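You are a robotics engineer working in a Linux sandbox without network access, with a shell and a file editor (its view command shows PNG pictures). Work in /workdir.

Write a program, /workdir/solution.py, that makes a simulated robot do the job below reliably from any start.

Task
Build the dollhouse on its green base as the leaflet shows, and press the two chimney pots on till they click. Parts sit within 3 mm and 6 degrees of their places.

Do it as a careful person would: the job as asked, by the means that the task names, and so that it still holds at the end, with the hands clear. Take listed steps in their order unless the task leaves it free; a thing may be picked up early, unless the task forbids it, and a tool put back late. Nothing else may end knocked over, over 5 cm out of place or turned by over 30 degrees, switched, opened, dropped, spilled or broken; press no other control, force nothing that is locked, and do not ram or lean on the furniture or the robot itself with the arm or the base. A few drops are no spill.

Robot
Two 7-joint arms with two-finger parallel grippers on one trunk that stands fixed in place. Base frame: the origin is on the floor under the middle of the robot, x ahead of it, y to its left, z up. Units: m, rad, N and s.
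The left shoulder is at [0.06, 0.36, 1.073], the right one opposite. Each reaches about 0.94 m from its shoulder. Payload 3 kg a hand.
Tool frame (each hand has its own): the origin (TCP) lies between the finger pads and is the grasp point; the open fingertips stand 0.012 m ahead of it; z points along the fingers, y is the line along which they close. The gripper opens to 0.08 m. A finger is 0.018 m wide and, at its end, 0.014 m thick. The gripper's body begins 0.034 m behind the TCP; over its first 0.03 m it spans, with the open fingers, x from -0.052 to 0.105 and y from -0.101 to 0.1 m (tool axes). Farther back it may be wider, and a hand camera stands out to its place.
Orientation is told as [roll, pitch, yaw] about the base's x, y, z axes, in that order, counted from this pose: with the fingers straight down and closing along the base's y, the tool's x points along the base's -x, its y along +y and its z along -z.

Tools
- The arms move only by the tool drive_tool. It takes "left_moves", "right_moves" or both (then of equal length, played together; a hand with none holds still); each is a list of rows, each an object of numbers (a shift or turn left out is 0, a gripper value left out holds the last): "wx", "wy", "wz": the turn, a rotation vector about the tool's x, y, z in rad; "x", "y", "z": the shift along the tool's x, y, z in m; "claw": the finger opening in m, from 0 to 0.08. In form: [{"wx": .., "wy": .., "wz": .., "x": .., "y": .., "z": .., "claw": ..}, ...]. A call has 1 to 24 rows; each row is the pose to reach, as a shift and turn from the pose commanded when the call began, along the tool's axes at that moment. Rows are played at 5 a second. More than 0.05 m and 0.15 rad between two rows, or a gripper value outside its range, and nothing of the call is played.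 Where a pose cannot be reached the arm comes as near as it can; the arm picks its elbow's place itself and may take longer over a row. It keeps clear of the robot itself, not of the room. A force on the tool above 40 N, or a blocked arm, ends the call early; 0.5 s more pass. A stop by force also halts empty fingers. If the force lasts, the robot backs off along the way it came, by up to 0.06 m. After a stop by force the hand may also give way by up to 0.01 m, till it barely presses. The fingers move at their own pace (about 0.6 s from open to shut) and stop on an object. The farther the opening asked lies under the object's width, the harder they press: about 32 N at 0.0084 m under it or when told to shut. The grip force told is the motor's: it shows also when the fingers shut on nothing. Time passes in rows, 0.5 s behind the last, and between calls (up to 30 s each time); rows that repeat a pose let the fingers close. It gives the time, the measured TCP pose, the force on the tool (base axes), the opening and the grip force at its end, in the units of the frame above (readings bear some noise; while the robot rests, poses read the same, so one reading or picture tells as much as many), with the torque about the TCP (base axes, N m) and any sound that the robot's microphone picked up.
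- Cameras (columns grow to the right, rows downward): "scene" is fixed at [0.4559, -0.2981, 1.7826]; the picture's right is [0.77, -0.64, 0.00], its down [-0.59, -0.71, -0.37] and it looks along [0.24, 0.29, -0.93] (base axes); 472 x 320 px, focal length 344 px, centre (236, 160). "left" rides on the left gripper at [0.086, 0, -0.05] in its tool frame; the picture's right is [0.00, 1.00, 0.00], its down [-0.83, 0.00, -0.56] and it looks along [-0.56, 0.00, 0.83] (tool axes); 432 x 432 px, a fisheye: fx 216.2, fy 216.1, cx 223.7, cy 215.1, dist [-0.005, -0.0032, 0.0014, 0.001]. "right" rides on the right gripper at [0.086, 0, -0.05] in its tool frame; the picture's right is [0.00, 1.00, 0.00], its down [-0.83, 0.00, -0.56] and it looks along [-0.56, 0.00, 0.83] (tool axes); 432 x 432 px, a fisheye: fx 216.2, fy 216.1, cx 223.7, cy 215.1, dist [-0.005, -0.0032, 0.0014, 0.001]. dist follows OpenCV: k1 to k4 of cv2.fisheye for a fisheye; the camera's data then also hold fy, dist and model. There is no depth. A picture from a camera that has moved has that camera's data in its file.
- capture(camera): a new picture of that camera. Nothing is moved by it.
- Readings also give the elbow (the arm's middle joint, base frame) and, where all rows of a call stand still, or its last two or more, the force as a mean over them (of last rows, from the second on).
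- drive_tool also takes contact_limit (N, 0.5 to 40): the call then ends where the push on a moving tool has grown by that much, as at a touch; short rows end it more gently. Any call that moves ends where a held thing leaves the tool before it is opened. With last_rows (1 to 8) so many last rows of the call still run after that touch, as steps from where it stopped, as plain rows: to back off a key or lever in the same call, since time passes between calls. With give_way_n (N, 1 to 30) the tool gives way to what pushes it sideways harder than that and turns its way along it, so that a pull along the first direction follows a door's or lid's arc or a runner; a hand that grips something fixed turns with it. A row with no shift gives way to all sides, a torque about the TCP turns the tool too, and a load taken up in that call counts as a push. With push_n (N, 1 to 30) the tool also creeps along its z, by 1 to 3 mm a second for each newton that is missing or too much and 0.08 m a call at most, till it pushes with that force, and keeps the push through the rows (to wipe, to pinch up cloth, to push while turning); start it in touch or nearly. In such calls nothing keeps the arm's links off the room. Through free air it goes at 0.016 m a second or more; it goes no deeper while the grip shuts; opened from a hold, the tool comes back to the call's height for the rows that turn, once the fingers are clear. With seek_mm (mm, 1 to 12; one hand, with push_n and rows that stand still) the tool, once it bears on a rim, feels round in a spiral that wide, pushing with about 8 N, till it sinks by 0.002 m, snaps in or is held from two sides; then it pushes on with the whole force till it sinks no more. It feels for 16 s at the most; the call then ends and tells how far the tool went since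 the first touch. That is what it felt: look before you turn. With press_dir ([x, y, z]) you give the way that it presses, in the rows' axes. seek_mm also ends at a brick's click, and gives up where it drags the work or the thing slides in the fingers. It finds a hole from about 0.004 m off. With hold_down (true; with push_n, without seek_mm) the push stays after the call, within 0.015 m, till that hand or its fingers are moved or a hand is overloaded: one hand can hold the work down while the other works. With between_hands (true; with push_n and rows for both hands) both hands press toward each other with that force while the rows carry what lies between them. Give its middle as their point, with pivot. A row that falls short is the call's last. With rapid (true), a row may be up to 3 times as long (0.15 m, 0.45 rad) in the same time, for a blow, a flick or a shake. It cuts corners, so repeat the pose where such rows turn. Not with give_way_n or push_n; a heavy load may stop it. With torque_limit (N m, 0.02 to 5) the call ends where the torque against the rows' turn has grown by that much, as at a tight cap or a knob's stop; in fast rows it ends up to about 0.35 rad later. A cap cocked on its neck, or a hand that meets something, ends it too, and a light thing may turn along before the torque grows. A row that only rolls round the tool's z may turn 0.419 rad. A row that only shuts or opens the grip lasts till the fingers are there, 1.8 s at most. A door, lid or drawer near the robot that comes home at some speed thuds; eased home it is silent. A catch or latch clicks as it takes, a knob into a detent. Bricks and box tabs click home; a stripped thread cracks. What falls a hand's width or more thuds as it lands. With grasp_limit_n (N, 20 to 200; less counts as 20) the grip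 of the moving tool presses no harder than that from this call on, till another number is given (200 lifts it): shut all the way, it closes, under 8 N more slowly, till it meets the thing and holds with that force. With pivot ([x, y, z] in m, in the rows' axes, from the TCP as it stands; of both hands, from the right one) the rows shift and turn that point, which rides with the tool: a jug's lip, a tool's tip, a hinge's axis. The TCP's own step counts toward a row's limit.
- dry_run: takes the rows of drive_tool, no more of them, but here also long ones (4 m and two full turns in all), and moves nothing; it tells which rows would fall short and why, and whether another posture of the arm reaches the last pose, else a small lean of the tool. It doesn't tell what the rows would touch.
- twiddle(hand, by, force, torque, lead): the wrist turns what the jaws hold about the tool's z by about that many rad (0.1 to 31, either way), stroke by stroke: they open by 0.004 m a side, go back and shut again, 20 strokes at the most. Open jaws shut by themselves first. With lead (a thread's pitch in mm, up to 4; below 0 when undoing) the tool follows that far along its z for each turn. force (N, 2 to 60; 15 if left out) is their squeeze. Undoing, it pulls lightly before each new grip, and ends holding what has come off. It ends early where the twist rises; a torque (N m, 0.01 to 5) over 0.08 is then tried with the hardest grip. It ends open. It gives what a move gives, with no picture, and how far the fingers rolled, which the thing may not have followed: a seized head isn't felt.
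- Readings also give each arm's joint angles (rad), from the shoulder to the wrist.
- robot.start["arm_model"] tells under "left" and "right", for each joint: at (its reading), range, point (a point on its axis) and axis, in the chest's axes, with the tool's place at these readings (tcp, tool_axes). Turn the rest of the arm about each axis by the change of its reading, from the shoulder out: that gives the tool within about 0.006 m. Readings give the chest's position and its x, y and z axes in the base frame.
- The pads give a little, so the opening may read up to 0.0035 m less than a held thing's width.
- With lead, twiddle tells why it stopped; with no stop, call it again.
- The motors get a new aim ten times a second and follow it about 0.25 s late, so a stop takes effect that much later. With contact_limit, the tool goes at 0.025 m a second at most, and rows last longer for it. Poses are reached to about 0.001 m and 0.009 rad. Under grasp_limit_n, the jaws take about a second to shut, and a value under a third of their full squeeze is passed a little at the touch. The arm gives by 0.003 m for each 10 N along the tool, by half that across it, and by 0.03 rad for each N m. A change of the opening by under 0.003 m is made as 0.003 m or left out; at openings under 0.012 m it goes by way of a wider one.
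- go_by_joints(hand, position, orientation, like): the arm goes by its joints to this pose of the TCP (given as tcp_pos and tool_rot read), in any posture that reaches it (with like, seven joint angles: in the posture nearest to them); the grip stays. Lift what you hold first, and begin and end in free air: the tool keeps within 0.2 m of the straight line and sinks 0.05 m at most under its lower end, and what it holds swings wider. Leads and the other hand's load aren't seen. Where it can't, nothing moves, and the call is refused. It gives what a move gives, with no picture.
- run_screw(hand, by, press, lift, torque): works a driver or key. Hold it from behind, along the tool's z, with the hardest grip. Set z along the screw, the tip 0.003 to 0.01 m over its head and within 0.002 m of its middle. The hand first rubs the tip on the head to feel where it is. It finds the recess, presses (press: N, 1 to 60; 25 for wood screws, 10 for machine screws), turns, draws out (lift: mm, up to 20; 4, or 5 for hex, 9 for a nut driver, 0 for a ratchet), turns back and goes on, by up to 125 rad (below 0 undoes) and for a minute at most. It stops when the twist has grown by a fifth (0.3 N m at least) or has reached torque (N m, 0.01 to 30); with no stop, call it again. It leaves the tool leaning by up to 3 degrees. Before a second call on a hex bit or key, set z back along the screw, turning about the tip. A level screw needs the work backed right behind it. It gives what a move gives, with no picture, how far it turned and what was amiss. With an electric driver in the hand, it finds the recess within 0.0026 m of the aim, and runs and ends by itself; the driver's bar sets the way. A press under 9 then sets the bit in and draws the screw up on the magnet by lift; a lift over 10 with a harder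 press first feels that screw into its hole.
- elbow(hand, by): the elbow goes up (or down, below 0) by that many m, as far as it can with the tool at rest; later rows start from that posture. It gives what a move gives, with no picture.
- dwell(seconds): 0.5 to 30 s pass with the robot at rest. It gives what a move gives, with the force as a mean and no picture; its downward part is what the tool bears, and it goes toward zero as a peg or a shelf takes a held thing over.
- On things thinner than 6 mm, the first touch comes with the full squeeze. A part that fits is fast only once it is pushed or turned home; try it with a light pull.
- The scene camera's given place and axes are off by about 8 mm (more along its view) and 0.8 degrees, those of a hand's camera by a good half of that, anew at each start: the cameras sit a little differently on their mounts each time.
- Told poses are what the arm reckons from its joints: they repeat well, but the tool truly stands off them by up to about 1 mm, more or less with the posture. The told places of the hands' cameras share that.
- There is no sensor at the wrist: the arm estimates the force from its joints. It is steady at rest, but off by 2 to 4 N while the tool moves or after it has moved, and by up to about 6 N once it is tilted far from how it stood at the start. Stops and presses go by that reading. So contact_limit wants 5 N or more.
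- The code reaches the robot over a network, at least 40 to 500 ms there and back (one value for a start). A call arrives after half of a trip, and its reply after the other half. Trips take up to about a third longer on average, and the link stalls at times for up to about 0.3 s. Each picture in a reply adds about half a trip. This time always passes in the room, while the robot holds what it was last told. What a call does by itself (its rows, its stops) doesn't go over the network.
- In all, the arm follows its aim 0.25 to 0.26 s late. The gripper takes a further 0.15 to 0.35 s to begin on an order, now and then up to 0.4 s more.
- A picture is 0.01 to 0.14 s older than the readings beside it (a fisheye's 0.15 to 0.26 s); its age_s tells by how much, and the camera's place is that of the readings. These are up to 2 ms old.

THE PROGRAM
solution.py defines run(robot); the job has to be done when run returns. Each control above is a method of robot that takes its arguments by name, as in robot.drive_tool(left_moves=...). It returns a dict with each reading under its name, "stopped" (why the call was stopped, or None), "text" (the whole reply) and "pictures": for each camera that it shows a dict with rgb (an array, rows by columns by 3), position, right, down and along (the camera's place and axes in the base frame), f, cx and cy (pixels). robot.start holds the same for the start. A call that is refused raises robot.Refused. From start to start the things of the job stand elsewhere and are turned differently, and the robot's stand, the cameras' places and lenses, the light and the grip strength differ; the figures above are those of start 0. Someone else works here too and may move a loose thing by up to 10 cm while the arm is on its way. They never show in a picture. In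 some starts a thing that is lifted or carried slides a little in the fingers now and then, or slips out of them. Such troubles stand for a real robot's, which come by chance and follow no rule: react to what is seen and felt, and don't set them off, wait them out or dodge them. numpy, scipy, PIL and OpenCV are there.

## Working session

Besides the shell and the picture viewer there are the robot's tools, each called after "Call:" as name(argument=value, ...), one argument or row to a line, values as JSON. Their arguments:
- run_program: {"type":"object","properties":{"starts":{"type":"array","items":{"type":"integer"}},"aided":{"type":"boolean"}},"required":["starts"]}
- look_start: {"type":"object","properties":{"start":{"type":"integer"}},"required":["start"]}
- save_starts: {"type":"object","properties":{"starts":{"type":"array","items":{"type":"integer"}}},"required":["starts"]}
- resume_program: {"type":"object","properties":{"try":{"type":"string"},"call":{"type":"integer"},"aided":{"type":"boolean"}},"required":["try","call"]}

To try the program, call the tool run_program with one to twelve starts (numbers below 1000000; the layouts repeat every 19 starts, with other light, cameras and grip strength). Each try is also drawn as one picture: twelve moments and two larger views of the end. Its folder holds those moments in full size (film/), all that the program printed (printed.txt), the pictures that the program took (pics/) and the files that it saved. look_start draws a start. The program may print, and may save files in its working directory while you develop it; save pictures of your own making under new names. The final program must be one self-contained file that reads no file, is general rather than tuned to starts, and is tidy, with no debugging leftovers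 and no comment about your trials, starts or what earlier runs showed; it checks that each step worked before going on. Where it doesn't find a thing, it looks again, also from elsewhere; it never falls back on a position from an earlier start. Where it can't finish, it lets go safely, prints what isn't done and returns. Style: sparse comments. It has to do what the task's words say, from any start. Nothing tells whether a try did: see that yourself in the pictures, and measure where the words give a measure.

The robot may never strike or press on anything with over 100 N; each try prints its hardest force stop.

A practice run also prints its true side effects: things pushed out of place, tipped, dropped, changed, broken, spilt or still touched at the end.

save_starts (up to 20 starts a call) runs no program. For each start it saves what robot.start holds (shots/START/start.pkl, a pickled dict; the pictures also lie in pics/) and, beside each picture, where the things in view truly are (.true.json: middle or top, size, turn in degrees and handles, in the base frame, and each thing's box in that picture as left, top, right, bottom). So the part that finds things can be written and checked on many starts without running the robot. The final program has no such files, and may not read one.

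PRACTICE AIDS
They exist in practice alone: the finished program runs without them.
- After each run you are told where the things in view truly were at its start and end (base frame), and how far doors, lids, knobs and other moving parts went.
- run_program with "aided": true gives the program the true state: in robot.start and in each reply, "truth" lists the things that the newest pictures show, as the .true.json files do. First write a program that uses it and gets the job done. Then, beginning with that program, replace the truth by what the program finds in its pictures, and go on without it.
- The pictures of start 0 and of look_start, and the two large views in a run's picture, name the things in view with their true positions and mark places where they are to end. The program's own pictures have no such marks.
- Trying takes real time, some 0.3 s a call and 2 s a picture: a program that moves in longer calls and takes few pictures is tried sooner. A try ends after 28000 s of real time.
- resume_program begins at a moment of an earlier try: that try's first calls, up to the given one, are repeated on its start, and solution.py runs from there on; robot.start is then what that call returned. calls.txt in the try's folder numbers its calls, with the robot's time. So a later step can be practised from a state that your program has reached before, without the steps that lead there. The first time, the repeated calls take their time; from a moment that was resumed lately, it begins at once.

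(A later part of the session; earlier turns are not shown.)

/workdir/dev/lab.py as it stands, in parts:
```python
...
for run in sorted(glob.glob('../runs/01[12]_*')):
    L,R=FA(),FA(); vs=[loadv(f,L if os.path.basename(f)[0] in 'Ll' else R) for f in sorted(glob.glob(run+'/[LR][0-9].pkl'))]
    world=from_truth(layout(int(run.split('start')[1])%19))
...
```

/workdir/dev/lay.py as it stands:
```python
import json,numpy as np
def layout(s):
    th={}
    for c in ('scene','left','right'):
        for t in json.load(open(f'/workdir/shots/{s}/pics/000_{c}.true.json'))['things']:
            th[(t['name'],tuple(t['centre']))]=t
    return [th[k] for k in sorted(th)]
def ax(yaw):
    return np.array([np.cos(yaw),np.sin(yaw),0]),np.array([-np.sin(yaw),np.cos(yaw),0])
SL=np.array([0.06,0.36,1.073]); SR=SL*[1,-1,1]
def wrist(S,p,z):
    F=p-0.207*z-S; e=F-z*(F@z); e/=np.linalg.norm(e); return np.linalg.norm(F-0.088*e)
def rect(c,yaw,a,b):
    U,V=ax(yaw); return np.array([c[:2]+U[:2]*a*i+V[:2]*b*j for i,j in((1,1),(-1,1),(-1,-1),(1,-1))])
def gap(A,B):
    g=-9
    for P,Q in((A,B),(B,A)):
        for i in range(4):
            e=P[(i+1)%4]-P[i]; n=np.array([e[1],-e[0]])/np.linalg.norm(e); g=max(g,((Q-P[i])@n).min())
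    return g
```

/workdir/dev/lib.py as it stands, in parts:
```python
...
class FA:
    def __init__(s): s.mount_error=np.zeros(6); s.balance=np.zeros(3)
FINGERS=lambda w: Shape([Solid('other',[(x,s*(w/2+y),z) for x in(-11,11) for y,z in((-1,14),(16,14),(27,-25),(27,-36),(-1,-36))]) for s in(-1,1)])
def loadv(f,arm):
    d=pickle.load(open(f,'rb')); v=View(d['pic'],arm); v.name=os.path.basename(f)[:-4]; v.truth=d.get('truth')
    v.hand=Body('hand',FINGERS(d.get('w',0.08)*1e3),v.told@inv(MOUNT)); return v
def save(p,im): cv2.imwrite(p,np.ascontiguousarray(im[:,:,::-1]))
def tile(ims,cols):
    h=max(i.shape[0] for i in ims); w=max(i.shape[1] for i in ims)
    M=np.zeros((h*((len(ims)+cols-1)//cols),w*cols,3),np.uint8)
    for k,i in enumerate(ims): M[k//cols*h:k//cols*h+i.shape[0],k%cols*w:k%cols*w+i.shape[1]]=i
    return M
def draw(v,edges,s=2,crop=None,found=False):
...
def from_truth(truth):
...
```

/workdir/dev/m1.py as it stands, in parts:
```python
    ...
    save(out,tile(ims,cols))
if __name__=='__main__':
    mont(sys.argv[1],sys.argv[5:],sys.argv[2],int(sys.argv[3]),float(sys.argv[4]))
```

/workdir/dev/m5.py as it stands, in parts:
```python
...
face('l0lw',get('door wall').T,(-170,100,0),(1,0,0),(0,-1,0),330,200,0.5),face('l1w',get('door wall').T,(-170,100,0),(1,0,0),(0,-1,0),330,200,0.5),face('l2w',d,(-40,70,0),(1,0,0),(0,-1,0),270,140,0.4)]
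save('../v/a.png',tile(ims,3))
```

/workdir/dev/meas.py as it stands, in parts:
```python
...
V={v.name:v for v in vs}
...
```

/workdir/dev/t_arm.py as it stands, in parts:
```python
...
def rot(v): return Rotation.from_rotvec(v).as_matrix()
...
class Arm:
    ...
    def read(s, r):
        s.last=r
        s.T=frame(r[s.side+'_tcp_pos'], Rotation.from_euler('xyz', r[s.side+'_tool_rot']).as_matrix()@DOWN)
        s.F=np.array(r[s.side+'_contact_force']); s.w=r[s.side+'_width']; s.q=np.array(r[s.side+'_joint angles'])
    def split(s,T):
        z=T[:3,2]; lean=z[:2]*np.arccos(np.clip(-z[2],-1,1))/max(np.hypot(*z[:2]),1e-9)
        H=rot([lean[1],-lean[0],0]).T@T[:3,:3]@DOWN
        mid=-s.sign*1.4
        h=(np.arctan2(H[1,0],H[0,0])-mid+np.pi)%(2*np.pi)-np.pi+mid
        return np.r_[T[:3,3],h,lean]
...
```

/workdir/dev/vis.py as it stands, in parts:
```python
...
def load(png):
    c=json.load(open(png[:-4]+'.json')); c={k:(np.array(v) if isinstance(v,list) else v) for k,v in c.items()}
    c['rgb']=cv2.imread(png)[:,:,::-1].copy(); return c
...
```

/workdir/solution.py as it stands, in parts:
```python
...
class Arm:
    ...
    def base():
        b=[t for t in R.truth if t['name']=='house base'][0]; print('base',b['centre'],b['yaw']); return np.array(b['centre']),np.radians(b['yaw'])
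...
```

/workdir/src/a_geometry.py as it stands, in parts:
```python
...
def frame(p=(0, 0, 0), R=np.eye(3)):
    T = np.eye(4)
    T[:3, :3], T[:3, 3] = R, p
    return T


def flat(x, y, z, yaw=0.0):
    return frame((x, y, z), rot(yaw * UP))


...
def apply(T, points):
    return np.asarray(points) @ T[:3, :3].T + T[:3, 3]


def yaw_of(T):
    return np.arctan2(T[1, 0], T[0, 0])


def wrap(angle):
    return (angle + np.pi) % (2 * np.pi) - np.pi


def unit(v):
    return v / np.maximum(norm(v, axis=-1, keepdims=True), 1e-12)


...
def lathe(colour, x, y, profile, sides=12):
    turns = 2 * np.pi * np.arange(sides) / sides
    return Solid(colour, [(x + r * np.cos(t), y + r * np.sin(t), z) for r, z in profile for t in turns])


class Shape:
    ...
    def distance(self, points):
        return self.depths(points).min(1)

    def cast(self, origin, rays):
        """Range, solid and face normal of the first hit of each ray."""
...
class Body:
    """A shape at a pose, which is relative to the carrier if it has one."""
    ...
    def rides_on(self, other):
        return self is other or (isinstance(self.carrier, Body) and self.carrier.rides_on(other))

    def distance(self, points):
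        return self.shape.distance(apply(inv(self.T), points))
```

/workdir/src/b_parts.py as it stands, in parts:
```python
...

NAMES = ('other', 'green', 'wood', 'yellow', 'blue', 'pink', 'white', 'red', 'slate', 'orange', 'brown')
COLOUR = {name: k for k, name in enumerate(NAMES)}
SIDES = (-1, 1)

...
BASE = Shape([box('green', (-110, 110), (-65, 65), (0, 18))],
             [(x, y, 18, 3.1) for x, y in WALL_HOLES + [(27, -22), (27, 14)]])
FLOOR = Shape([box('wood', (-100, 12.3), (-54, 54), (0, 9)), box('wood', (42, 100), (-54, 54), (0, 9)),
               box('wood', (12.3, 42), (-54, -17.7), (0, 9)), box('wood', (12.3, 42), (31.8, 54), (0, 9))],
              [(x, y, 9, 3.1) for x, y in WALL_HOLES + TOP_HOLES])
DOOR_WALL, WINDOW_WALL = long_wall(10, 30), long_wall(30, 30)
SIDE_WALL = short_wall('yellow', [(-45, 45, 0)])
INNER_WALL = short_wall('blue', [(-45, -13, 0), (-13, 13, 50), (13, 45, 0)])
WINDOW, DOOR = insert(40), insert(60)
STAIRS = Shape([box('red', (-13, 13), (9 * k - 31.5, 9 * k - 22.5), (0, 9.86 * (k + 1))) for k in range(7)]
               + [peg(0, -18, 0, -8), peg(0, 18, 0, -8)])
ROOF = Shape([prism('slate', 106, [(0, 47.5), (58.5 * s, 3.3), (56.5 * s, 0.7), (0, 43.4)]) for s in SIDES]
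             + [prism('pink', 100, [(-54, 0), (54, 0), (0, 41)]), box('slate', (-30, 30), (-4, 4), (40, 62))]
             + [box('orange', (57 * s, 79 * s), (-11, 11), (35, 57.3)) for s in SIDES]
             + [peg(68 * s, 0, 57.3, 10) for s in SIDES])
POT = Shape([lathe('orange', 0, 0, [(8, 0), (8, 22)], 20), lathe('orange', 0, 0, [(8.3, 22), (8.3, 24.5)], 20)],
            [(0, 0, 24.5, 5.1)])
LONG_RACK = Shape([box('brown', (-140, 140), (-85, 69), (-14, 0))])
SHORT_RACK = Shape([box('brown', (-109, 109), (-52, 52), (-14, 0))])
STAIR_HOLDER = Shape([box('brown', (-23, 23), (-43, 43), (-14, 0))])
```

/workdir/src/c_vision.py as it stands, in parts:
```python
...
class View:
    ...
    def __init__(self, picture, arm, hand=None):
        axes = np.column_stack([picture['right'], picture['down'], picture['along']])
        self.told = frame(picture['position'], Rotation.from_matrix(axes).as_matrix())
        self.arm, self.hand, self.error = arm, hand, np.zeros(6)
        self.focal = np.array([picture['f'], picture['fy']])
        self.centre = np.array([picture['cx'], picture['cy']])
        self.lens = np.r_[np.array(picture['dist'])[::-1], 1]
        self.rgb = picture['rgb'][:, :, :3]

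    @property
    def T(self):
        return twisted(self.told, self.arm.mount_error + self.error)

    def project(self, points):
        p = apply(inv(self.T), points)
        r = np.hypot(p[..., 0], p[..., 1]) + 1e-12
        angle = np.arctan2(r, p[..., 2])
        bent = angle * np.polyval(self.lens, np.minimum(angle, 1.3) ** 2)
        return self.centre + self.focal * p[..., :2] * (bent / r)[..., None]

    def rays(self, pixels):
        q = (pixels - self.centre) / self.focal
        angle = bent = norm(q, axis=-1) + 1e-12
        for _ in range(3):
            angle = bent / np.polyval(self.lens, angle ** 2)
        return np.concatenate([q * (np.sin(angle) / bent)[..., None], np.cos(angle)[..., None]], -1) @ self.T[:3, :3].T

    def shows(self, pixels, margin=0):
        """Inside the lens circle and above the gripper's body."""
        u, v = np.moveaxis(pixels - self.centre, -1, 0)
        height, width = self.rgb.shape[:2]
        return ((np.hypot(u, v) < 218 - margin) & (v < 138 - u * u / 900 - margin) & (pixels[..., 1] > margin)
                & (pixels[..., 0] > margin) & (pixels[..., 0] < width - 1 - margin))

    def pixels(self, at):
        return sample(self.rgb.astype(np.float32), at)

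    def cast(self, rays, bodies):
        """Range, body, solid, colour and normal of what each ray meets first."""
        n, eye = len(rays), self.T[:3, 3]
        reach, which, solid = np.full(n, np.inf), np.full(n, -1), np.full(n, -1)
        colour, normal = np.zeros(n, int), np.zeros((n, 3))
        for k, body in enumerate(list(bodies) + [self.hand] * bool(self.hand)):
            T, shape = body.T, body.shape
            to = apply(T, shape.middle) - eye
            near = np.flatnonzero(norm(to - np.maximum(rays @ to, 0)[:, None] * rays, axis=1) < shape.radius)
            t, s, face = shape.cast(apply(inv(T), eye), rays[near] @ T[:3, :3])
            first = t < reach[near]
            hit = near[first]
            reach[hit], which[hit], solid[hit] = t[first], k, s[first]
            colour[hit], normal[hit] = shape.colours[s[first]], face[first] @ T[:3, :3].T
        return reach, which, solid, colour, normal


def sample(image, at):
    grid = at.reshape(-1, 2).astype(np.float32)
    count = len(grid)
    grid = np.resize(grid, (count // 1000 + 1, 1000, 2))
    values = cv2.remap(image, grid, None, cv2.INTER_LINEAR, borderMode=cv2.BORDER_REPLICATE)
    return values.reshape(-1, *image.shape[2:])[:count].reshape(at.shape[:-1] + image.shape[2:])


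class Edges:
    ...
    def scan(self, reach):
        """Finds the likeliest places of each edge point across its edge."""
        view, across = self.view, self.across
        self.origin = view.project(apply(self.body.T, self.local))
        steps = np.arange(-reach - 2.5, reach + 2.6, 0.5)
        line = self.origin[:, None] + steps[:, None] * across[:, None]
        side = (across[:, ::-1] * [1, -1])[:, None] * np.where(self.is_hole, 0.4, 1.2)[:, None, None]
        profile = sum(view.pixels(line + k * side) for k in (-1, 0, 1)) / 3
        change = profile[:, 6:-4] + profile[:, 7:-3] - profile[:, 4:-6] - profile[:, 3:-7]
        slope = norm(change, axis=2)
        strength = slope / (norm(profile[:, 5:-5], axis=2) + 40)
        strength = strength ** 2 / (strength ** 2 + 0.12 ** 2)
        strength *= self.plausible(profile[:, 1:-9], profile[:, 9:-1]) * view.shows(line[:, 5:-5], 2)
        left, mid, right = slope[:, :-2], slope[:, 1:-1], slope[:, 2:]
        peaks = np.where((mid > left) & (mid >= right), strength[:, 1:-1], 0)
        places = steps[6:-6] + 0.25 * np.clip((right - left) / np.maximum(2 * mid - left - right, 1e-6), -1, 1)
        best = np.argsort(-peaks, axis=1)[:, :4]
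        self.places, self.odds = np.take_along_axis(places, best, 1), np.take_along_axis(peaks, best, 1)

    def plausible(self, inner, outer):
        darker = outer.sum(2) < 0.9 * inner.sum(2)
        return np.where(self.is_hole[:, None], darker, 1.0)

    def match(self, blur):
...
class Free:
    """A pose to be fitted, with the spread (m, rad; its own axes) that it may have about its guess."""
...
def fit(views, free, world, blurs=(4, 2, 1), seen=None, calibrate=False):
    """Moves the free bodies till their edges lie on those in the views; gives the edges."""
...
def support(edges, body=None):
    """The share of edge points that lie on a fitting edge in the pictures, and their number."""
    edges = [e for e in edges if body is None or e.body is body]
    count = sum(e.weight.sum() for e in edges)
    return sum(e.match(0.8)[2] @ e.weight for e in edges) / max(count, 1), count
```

```bash
cd /workdir/dev; cat > lab2.py <<'E'
from lib import *
X,Y=pickle.load(open('lab.pk','rb'))
for k in range(1,len(NAMES)+1):
    x=X[Y==k]; o=[]
    for lo,hi in((2,12),(25,40),(60,75),(88,98)):
        a,b=np.percentile(x[:,2],(lo,hi)); s=x[(x[:,2]>=a)&(x[:,2]<=b)]; o+=[np.median(s,0),np.round(np.median(abs(s-np.median(s,0)),0)[:2]*148).astype(int)]
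    print((NAMES+('table',))[k],*o)
from meas import *
Ts=pickle.load(open(run+'/ba.pk','rb'))[3]
w=[Body('pot',POT,Ts[-1])]
for n in ('r0pot','r0st','r1pot','r2pot','r2roof','r2f2'):
    v=V[n]; c=v.project(Ts[-1][:3,3]).round(); g=np.stack(np.meshgrid(np.arange(-30,30),np.arange(-30,30)),-1)+c
    reach,which,solid,col,nr=v.cast(v.rays(g.reshape(-1,2)),w); m=cv2.erode((which==0).reshape(60,60).astype(np.uint8),np.ones((3,3)))>0
    p=np.log(v.pixels(g)[m]+5); f=np.column_stack([p[:,0]-p[:,1],p[:,2]-p[:,1],p[:,1]]); f=f[f[:,0]>0.35]; print(n,np.percentile(f,(10,50,90),axis=0).ravel())
E
python lab2.py
```

```text
green [-0.16 -0.52  4.59] [2 2] [-0.18 -0.51  4.72] [1 2] [-0.18 -0.51  4.78] [1 1] [-0.19 -0.51  4.87] [1 1]
wood [ 0.23 -0.46  4.75] [1 4] [ 0.21 -0.43  4.89] [1 3] [ 0.2  -0.4   5.01] [1 4] [ 0.19 -0.37  5.13] [1 3]
yellow [ 0.14 -0.4   4.2 ] [3 7] [ 0.14 -0.43  4.53] [4 9] [ 0.14 -0.44  4.94] [1 4] [ 0.12 -0.43  5.15] [1 4]
blue [-0.06 -0.06  3.96] [6 9] [-0.14  0.05  4.23] [6 7] [-0.19  0.11  4.54] [3 3] [-0.2   0.11  4.94] [3 1]
pink [ 0.48 -0.06  3.9 ] [3 4] [ 0.44 -0.04  4.25] [2 3] [ 0.43 -0.02  4.49] [1 2] [ 0.41 -0.02  4.68] [1 2]
white [ 0.1  -0.16  4.39] [2 4] [ 0.08 -0.13  5.  ] [1 2] [ 0.07 -0.11  5.16] [1 1] [ 0.07 -0.11  5.26] [1 1]
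red [ 0.94 -0.39  3.39] [4 8] [ 0.89 -0.27  3.65] [4 5] [ 0.88 -0.22  3.86] [6 2] [ 0.85 -0.22  4.  ] [5 2]
slate [-0.03 -0.01  3.84] [1 2] [-0.05  0.03  4.01] [1 2] [-0.08  0.11  4.57] [1 1] [-0.08  0.12  4.74] [0 1]
orange [ 0.52 -0.36  3.78] [5 8] [ 0.52 -0.32  4.09] [ 5 10] [ 0.53 -0.36  4.35] [2 4] [ 0.5  -0.35  4.5 ] [3 6]
brown [ 0.41 -0.44  3.4 ] [6 7] [ 0.36 -0.4   3.76] [4 6] [ 0.34 -0.36  4.03] [3 5] [ 0.32 -0.36  4.26] [3 5]
table [ 0.24 -0.3   3.94] [2 5] [ 0.22 -0.25  4.26] [2 3] [ 0.22 -0.24  4.49] [1 2] [ 0.22 -0.23  4.65] [1 2]
r0pot [ 0.43 -0.56  4.19  0.47 -0.49  4.49  0.53 -0.44  4.74]
r0st [ 0.37 -0.62  3.97  0.45 -0.42  4.44  0.57 -0.3   4.75]
r1pot [ 0.41 -0.69  3.81  0.52 -0.53  4.16  0.59 -0.38  4.54]
r2pot [ 0.4  -0.59  3.93  0.46 -0.45  4.38  0.53 -0.36  4.6 ]
r2roof [ 0.4  -0.73  3.81  0.49 -0.5   4.17  0.61 -0.39  4.63]
r2f2 [ 0.39 -0.76  3.56  0.58 -0.65  3.93  0.62 -0.33  4.63]
```

```bash
cd /workdir; python - <<'E'
s=open('src/b_parts.py').read()
s=s.replace("NAMES = ('other', 'green', 'wood', 'yellow', 'blue', 'pink', 'white', 'red', 'slate', 'orange', 'brown')\nCOLOUR = {name: k for k, name in enumerate(NAMES)}\n",
'''# log(R/G), log(B/G) and log(G) in shade and in light, and the spread of the two ratios
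PALETTE = {
    'other': ((0.25, -0.31, 3.7), (0.22, -0.23, 4.7), (0.04, 0.045)),
    'brown': ((0.41, -0.44, 3.0), (0.32, -0.36, 4.25), (0.05, 0.06)),
    'green': ((-0.15, -0.52, 3.8), (-0.19, -0.51, 4.95), (0.06, 0.08)),
    'wood': ((0.27, -0.52, 4.35), (0.19, -0.37, 5.2), (0.04, 0.06)),
    'yellow': ((0.15, -0.48, 3.9), (0.12, -0.43, 5.2), (0.04, 0.09)),
    'blue': ((-0.06, -0.06, 3.7), (-0.21, 0.13, 5.0), (0.07, 0.09)),
    'pink': ((0.49, -0.08, 3.5), (0.41, -0.02, 4.8), (0.05, 0.06)),
    'white': ((0.10, -0.16, 4.55), (0.07, -0.11, 5.35), (0.04, 0.055)),
    'red': ((0.94, -0.39, 3.1), (0.85, -0.20, 4.2), (0.10, 0.10)),
    'slate': ((-0.03, -0.01, 3.4), (-0.08, 0.12, 4.8), (0.05, 0.07)),
    'brick': ((0.54, -0.36, 3.7), (0.50, -0.34, 4.6), (0.06, 0.08)),
    'clay': ((0.60, -0.66, 3.7), (0.47, -0.45, 4.7), (0.06, 0.11)),
}
NAMES = list(PALETTE)
COLOUR = {name: k for k, name in enumerate(NAMES)}
BASE_GREEN = np.array([-0.18, -0.51, 4.75])
''')
s=s.replace("box('orange'","box('brick'").replace("lathe('orange'","lathe('clay'")
open('src/b_parts.py','w').write(s)
s=open('src/c_vision.py').read()
s=s.replace("""        self.rgb = picture['rgb'][:, :, :3]
""","""        self.rgb, self.maps = picture['rgb'][:, :, :3], {}
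""")
s=s.replace("""    def cast(self, rays, bodies):""","""    def tones(self):
        red, green, blue = np.moveaxis(np.log(cv2.GaussianBlur(self.rgb.astype(np.float32), (0, 0), 0.7) + 5), 2, 0)
        return np.dstack([red - green, blue - green, green])

    def likeness(self, colour):
        shade, light, spread = (np.float32(v) for v in PALETTE[colour])
        tones = self.tones() - np.float32(self.arm.tint)
        lit = np.clip((tones[..., 2:] - shade[2]) / (light[2] - shade[2]), 0, 1)
        off = (((tones - shade - lit * (light - shade)) / np.float32([*spread, 0.15])) ** 2).sum(2)
        return 1 / (1 + off / 8) ** 4

    def map(self, colour):
        \"\"\"How surely each pixel has this colour rather than that of the table or a rack.\"\"\"
        if 'ground' not in self.maps:
            self.maps['ground'] = np.maximum(self.likeness('other'), self.likeness('brown'))
        if colour not in self.maps:
            like = self.likeness(colour)
            self.maps[colour] = like / (like + 0.05 + self.maps['ground'] * (COLOUR[colour] > 1))
        return self.maps[colour]

    def has(self, colours, at):
        values = np.zeros(at.shape[:-1], np.float32)
        for k in set(colours):
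            values[colours == k] = sample(self.map(NAMES[k]), at[colours == k])
        return values

    def cast(self, rays, bodies):""")
s=s.replace("""        strength *= self.plausible(profile[:, 1:-9], profile[:, 9:-1]) * view.shows(line[:, 5:-5], 2)
""","""        darker = profile[:, 9:-1].sum(2) < 0.9 * profile[:, 1:-9].sum(2)
        strength *= np.where(self.is_hole[:, None], darker, self.plausible(line[:, 1:-9], line[:, 9:-1]))
        strength *= view.shows(line[:, 5:-5], 2)
""")
s=s.replace("""        darker = outer.sum(2) < 0.9 * inner.sum(2)
        return np.where(self.is_hole[:, None], darker, 1.0)
""","""        has = self.view.has
        beyond = np.where(self.outside[:, None] > 1, has(self.outside, outer), 1 - has(self.inside, outer))
        return (0.12 + 0.88 * has(self.inside, inner)) * (0.3 + 0.7 * beyond)
""")
s=s.rstrip()+'''


def top_view(views, colour, z, xs, ys):
    """A colour's mean map on a level plane; what stands at that height is sharp in it."""
    points = np.stack(np.broadcast_arrays(xs[None], ys[:, None], z), -1)
    total, weights = 0, 1e-3
    for view in views:
        pixels = view.project(points)
        steep = np.maximum(-unit(points - view.T[:3, 3])[..., 2], 0)
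        weight = view.shows(pixels) * ~view.behind_fingers(pixels) * steep ** 4
        total, weights = total + weight * sample(view.map(colour), pixels), weights + weight
    return (total / (weights + 0.05)).astype(np.float32)


def candidates(body, layers, views, world, area, count):
    """Poses on the table where the outlines of the body and its riders best match the colours."""
    cell = 2 * MM
    xs, ys = (np.arange(low, high, cell) for low, high in area)
    solids = [(s.colour, apply(inv(body.T) @ b.T, s.corners)) for b in world if b.rides_on(body) for s in b.shape.solids]
    half = int(max(norm(corners[:, :2], axis=1).max() for _, corners in solids) / cell) + 7
    yaws = np.radians(np.arange(0, 360, 4 if body.shape is not POT else 360))
    scores = np.zeros((len(yaws), len(ys), len(xs)), np.float32)
    for colour, z in layers:
        outlines = [corners[corners[:, 2] > z * MM] for c, corners in solids if c == colour]
        outlines = [corners for corners in outlines if len(corners)]
        seen = top_view(views, colour, body.T[2, 3] + z * MM, xs, ys)
        for score, yaw in zip(scores, yaws if outlines else ()):
            inside = np.zeros((2 * half + 1,) * 2, np.uint8)
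            for corners in outlines:
                cells = (corners @ rot(yaw * UP).T)[:, :2] / cell + half
                cv2.fillConvexPoly(inside, cv2.convexHull(np.int32(cells * 16)), 1, shift=4)
            ring = cv2.dilate(inside, cv2.getStructuringElement(cv2.MORPH_ELLIPSE, (11, 11))) - inside
            rim = inside * cv2.dilate(ring, np.ones((9, 9)))
            kernel = (inside / inside.sum() + rim / rim.sum()) / 2 - ring / ring.sum()
            score += cv2.filter2D(seen, -1, kernel, borderType=cv2.BORDER_CONSTANT)
    poses = []
    for _ in range(count):
        k, j, i = np.unravel_index(scores.argmax(), scores.shape)
        poses.append((flat(xs[i], ys[j], body.T[2, 3], yaws[k]), scores[k, j, i] / len(layers)))
        scores[abs(wrap(yaws - yaws[k])) < 1.2, max(j - 9, 0):j + 10, max(i - 9, 0):i + 10] = -1
    return poses


'''
s=s.replace("""    def pixels(self, at):""","""    def behind_fingers(self, pixels):
        u, v = np.moveaxis(pixels - self.centre, -1, 0)
        return (v > 45) & (abs(u) > 60)

    def pixels(self, at):""")
open('src/c_vision.py','w').write(s)
s=open('dev/lib.py').read()
s=s.replace("s.balance=np.zeros(3)","s.tint=np.zeros(3)")
open('dev/lib.py','w').write(s)
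E
cat > src/d_scene.py <<'E'
# ---------------------------------------------------------------- finding the things

WORK_AREA = ((0.54, 0.99), (-0.60, 0.50))
ON_TABLE = (0.02, 0.02, 0.0004, 0.002, 0.002, 0.15)


class Trouble(Exception):
    pass


class Scene:
    """All known things. Parts ride on their racks, in a hand or on the house's base."""

    def __init__(self):
        def thing(name, shape, height, *layers):
            body = Body(name, shape, flat(0, 0, TABLE + height * MM))
            body.layers = layers
            return body

        def rider(name, shape, rack, x=0, y=0, z=0):
            return Body(name, shape, frame(np.array([x, y, z]) * MM), rack)

        self.base = thing('base', BASE, 0, ('green', 17))
        self.floors = [thing('floor', FLOOR, 18, ('wood', 8)) for _ in range(2)]
        self.roof = thing('roof', ROOF, 18, ('slate', 3), ('brick', 55))
        self.pots = [thing('chimney pot', POT, 0, ('clay', 17)) for _ in range(2)]
        holder = thing('stair holder', STAIR_HOLDER, 14, ('red', 8), ('red', 52))
        long_rack = thing('long rack', LONG_RACK, 14, ('pink', 66), ('white', 32))
        short_rack = thing('short rack', SHORT_RACK, 14, ('yellow', 67), ('blue', 67))
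        self.stairs = rider('staircase', STAIRS, holder)
        self.door_wall = rider('door wall', DOOR_WALL, long_rack)
        self.window_wall = rider('window wall', WINDOW_WALL, long_rack, y=50)
        self.door = rider('door', DOOR, long_rack, -102, -63.3, -6)
        self.windows = [rider('window', WINDOW, long_rack, x, -63.3, -6) for x in (102, 34, -34)]
        self.side_walls = [rider('side wall', SIDE_WALL, short_rack, x) for x in (95, 19, -19, -95)]
        self.inner_walls = [rider('inner wall', INNER_WALL, short_rack, x) for x in (57, -57)]
        self.loose = [self.base, *self.floors, self.roof, long_rack, short_rack, holder, *self.pots]
        self.riders = [self.stairs, self.door_wall, self.window_wall, self.door, *self.windows,
                       *self.side_walls, *self.inner_walls]
        self.world = []

    def group(self, body):
        return [b for b in self.loose + self.riders if b.rides_on(body)]

    def marks(self, body):
        return [b for b in self.group(body) if b.shape.solids[0].colour != 'brown']

    def find(self, body, views, area=WORK_AREA, blurs=(5, 2.5, 1.3)):
        """Searches the views for a thing that stands on the table."""
        group, before = self.group(body), body.T
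        others = [b for b in self.world if b not in group]
        found = []
        for pose, score in candidates(body, body.layers, views, group, area, 12 if body.shape is POT else 5):
            middle = pose[None, :3, 3]
            taken = any(b.distance(middle * [1, 1, 0] + (b.T[2, 3] + b.shape.low[2] + 2 * MM) * UP)[0] < 4 * MM
                        for b in others if b in self.loose and not b.carrier)
            if taken or score < 0.1 or (found and score < 0.6 * found[0][2]):
                continue
            body.T = flat(*pose[:3, 3], self.upright_yaw(body, yaw_of(pose)))
            near = sorted(views, key=lambda v: norm(v.project(middle)[0] - v.centre) / 400 + norm(v.T[:3, 3] - middle))[:4]
            errors = [v.error for v in near]
            share, count = support(fit(near, [Free(body, ON_TABLE)], others + group, blurs, self.marks(body)))
            for v, error in zip(near, errors):
                v.error = error
            found.append((share * (count > 12), body.T, score))
        print(body.name, [(round(float(a), 2), round(float(c), 2)) for a, b, c in found])  # DEV
        share, body.T, _ = max(found, key=lambda f: f[0], default=(0, before, 0))
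        if share < 0.4:
            body.T = before
            return False
        self.world = others + group
        return True

    @staticmethod
    def upright_yaw(body, yaw):
        """Of a symmetric thing's two headings, the one with its back away from the robot."""
        return yaw - np.pi * (np.sin(yaw) > 0) if body.shape in (ROOF, SHORT_RACK) else yaw

    def calibrate(self, views, blurs):
        things = [b for b in self.loose if b in self.world]
        return fit(views, [Free(b, ON_TABLE) for b in things], self.world, blurs,
                   [b for thing in things for b in self.marks(thing)], calibrate=True)


def balance(arm, views):
    """Sets a camera's tint from the green of the base."""
    tones = np.vstack([v.tones()[40:270, 60:380].reshape(-1, 3) for v in views])
    green = tones[(tones[:, 0] < -0.03) & (tones[:, 1] < -0.35) & (tones[:, 2] > 4.2)]
    if len(green) > 1500:
        arm.tint = np.median(green, axis=0) - BASE_GREEN


E
cd dev; cat > sv.py <<'E'
from lib import *
from lay import layout
def survey(run,show=False):
    L,R=FA(),FA(); vs=[loadv(f,L if os.path.basename(f)[0] in 'Ll' else R) for f in sorted(glob.glob(run+'/[LR][0-9].pkl'))]
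    for a in (L,R): balance(a,[v for v in vs if v.arm is a])
    S=Scene(); t=time.time()
    for b in S.loose[:3]: S.find(b,vs,blurs=(8,4,2))
    S.calibrate(vs,(8,4,2))
    for b in S.loose[3:]: S.find(b,vs)
    E=S.calibrate(vs,(2,1)); print('time',round(time.time()-t),L.mount_error*1e3,R.mount_error*1e3)
    o=[]
    for b in from_truth(layout(int(run.split('start')[1])%19)):
        m=min([w for w in S.world if w.shape is b.shape],key=lambda w:norm(w.T[:3,3]-b.T[:3,3])); o.append(np.r_[(m.T-b.T)[:3,3]*1e3,np.degrees(wrap(yaw_of(m.T)-yaw_of(b.T)))])
    print('err',np.abs(o).max(0),[round(float(support(E,b)[0]),2) for b in S.world if b in S.marks(b)])
    return S,vs,E
if __name__=='__main__':
    for run in sys.argv[1:]:
        S,vs,E=survey(run)
    save('../v/a.png',tile([draw(v,E,2,(0,0,432,330)) for v in vs if v.name in 'L2 L6 R0 R4'],2))
E
python sv.py ../runs/011_start4
```

```text
base [(0.53, 0.48), (0.63, 0.48), (0.53, 0.39), (0.63, 0.39), (0.53, 0.36)]
floor [(0.53, 0.51), (0.37, 0.45), (0.34, 0.44), (0.26, 0.37), (0.53, 0.35)]
floor [(0.37, 0.45), (0.26, 0.37)]
roof [(0.8, 0.62), (0.8, 0.62)]
long rack [(0.78, 0.52), (0.46, 0.36), (0.27, 0.33), (0.43, 0.32)]
short rack [(0.8, 0.52), (0.8, 0.52), (0.73, 0.38), (0.73, 0.38), (0.61, 0.35)]
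stair holder [(0.69, 0.51), (0.63, 0.41), (0.45, 0.37), (0.39, 0.35), (0.36, 0.34)]
chimney pot [(0.8, 0.54), (0.82, 0.44)]
chimney pot [(0.8, 0.54)]
time 33 [ 3.78 -6.05  2.87 -5.63  7.41 -5.89] [ 1.91  8.54 -3.42 -6.39  3.9   1.71]
err [186.85 278.68   0.74   2.29] [0.82, 0.83, 0.8, 0.8, 0.8, 0.71, 0.74, 0.73, 0.7, 0.82, 0.8, 0.82, 0.82, 0.8, 0.78, 0.77, 0.8, 0.78]
```

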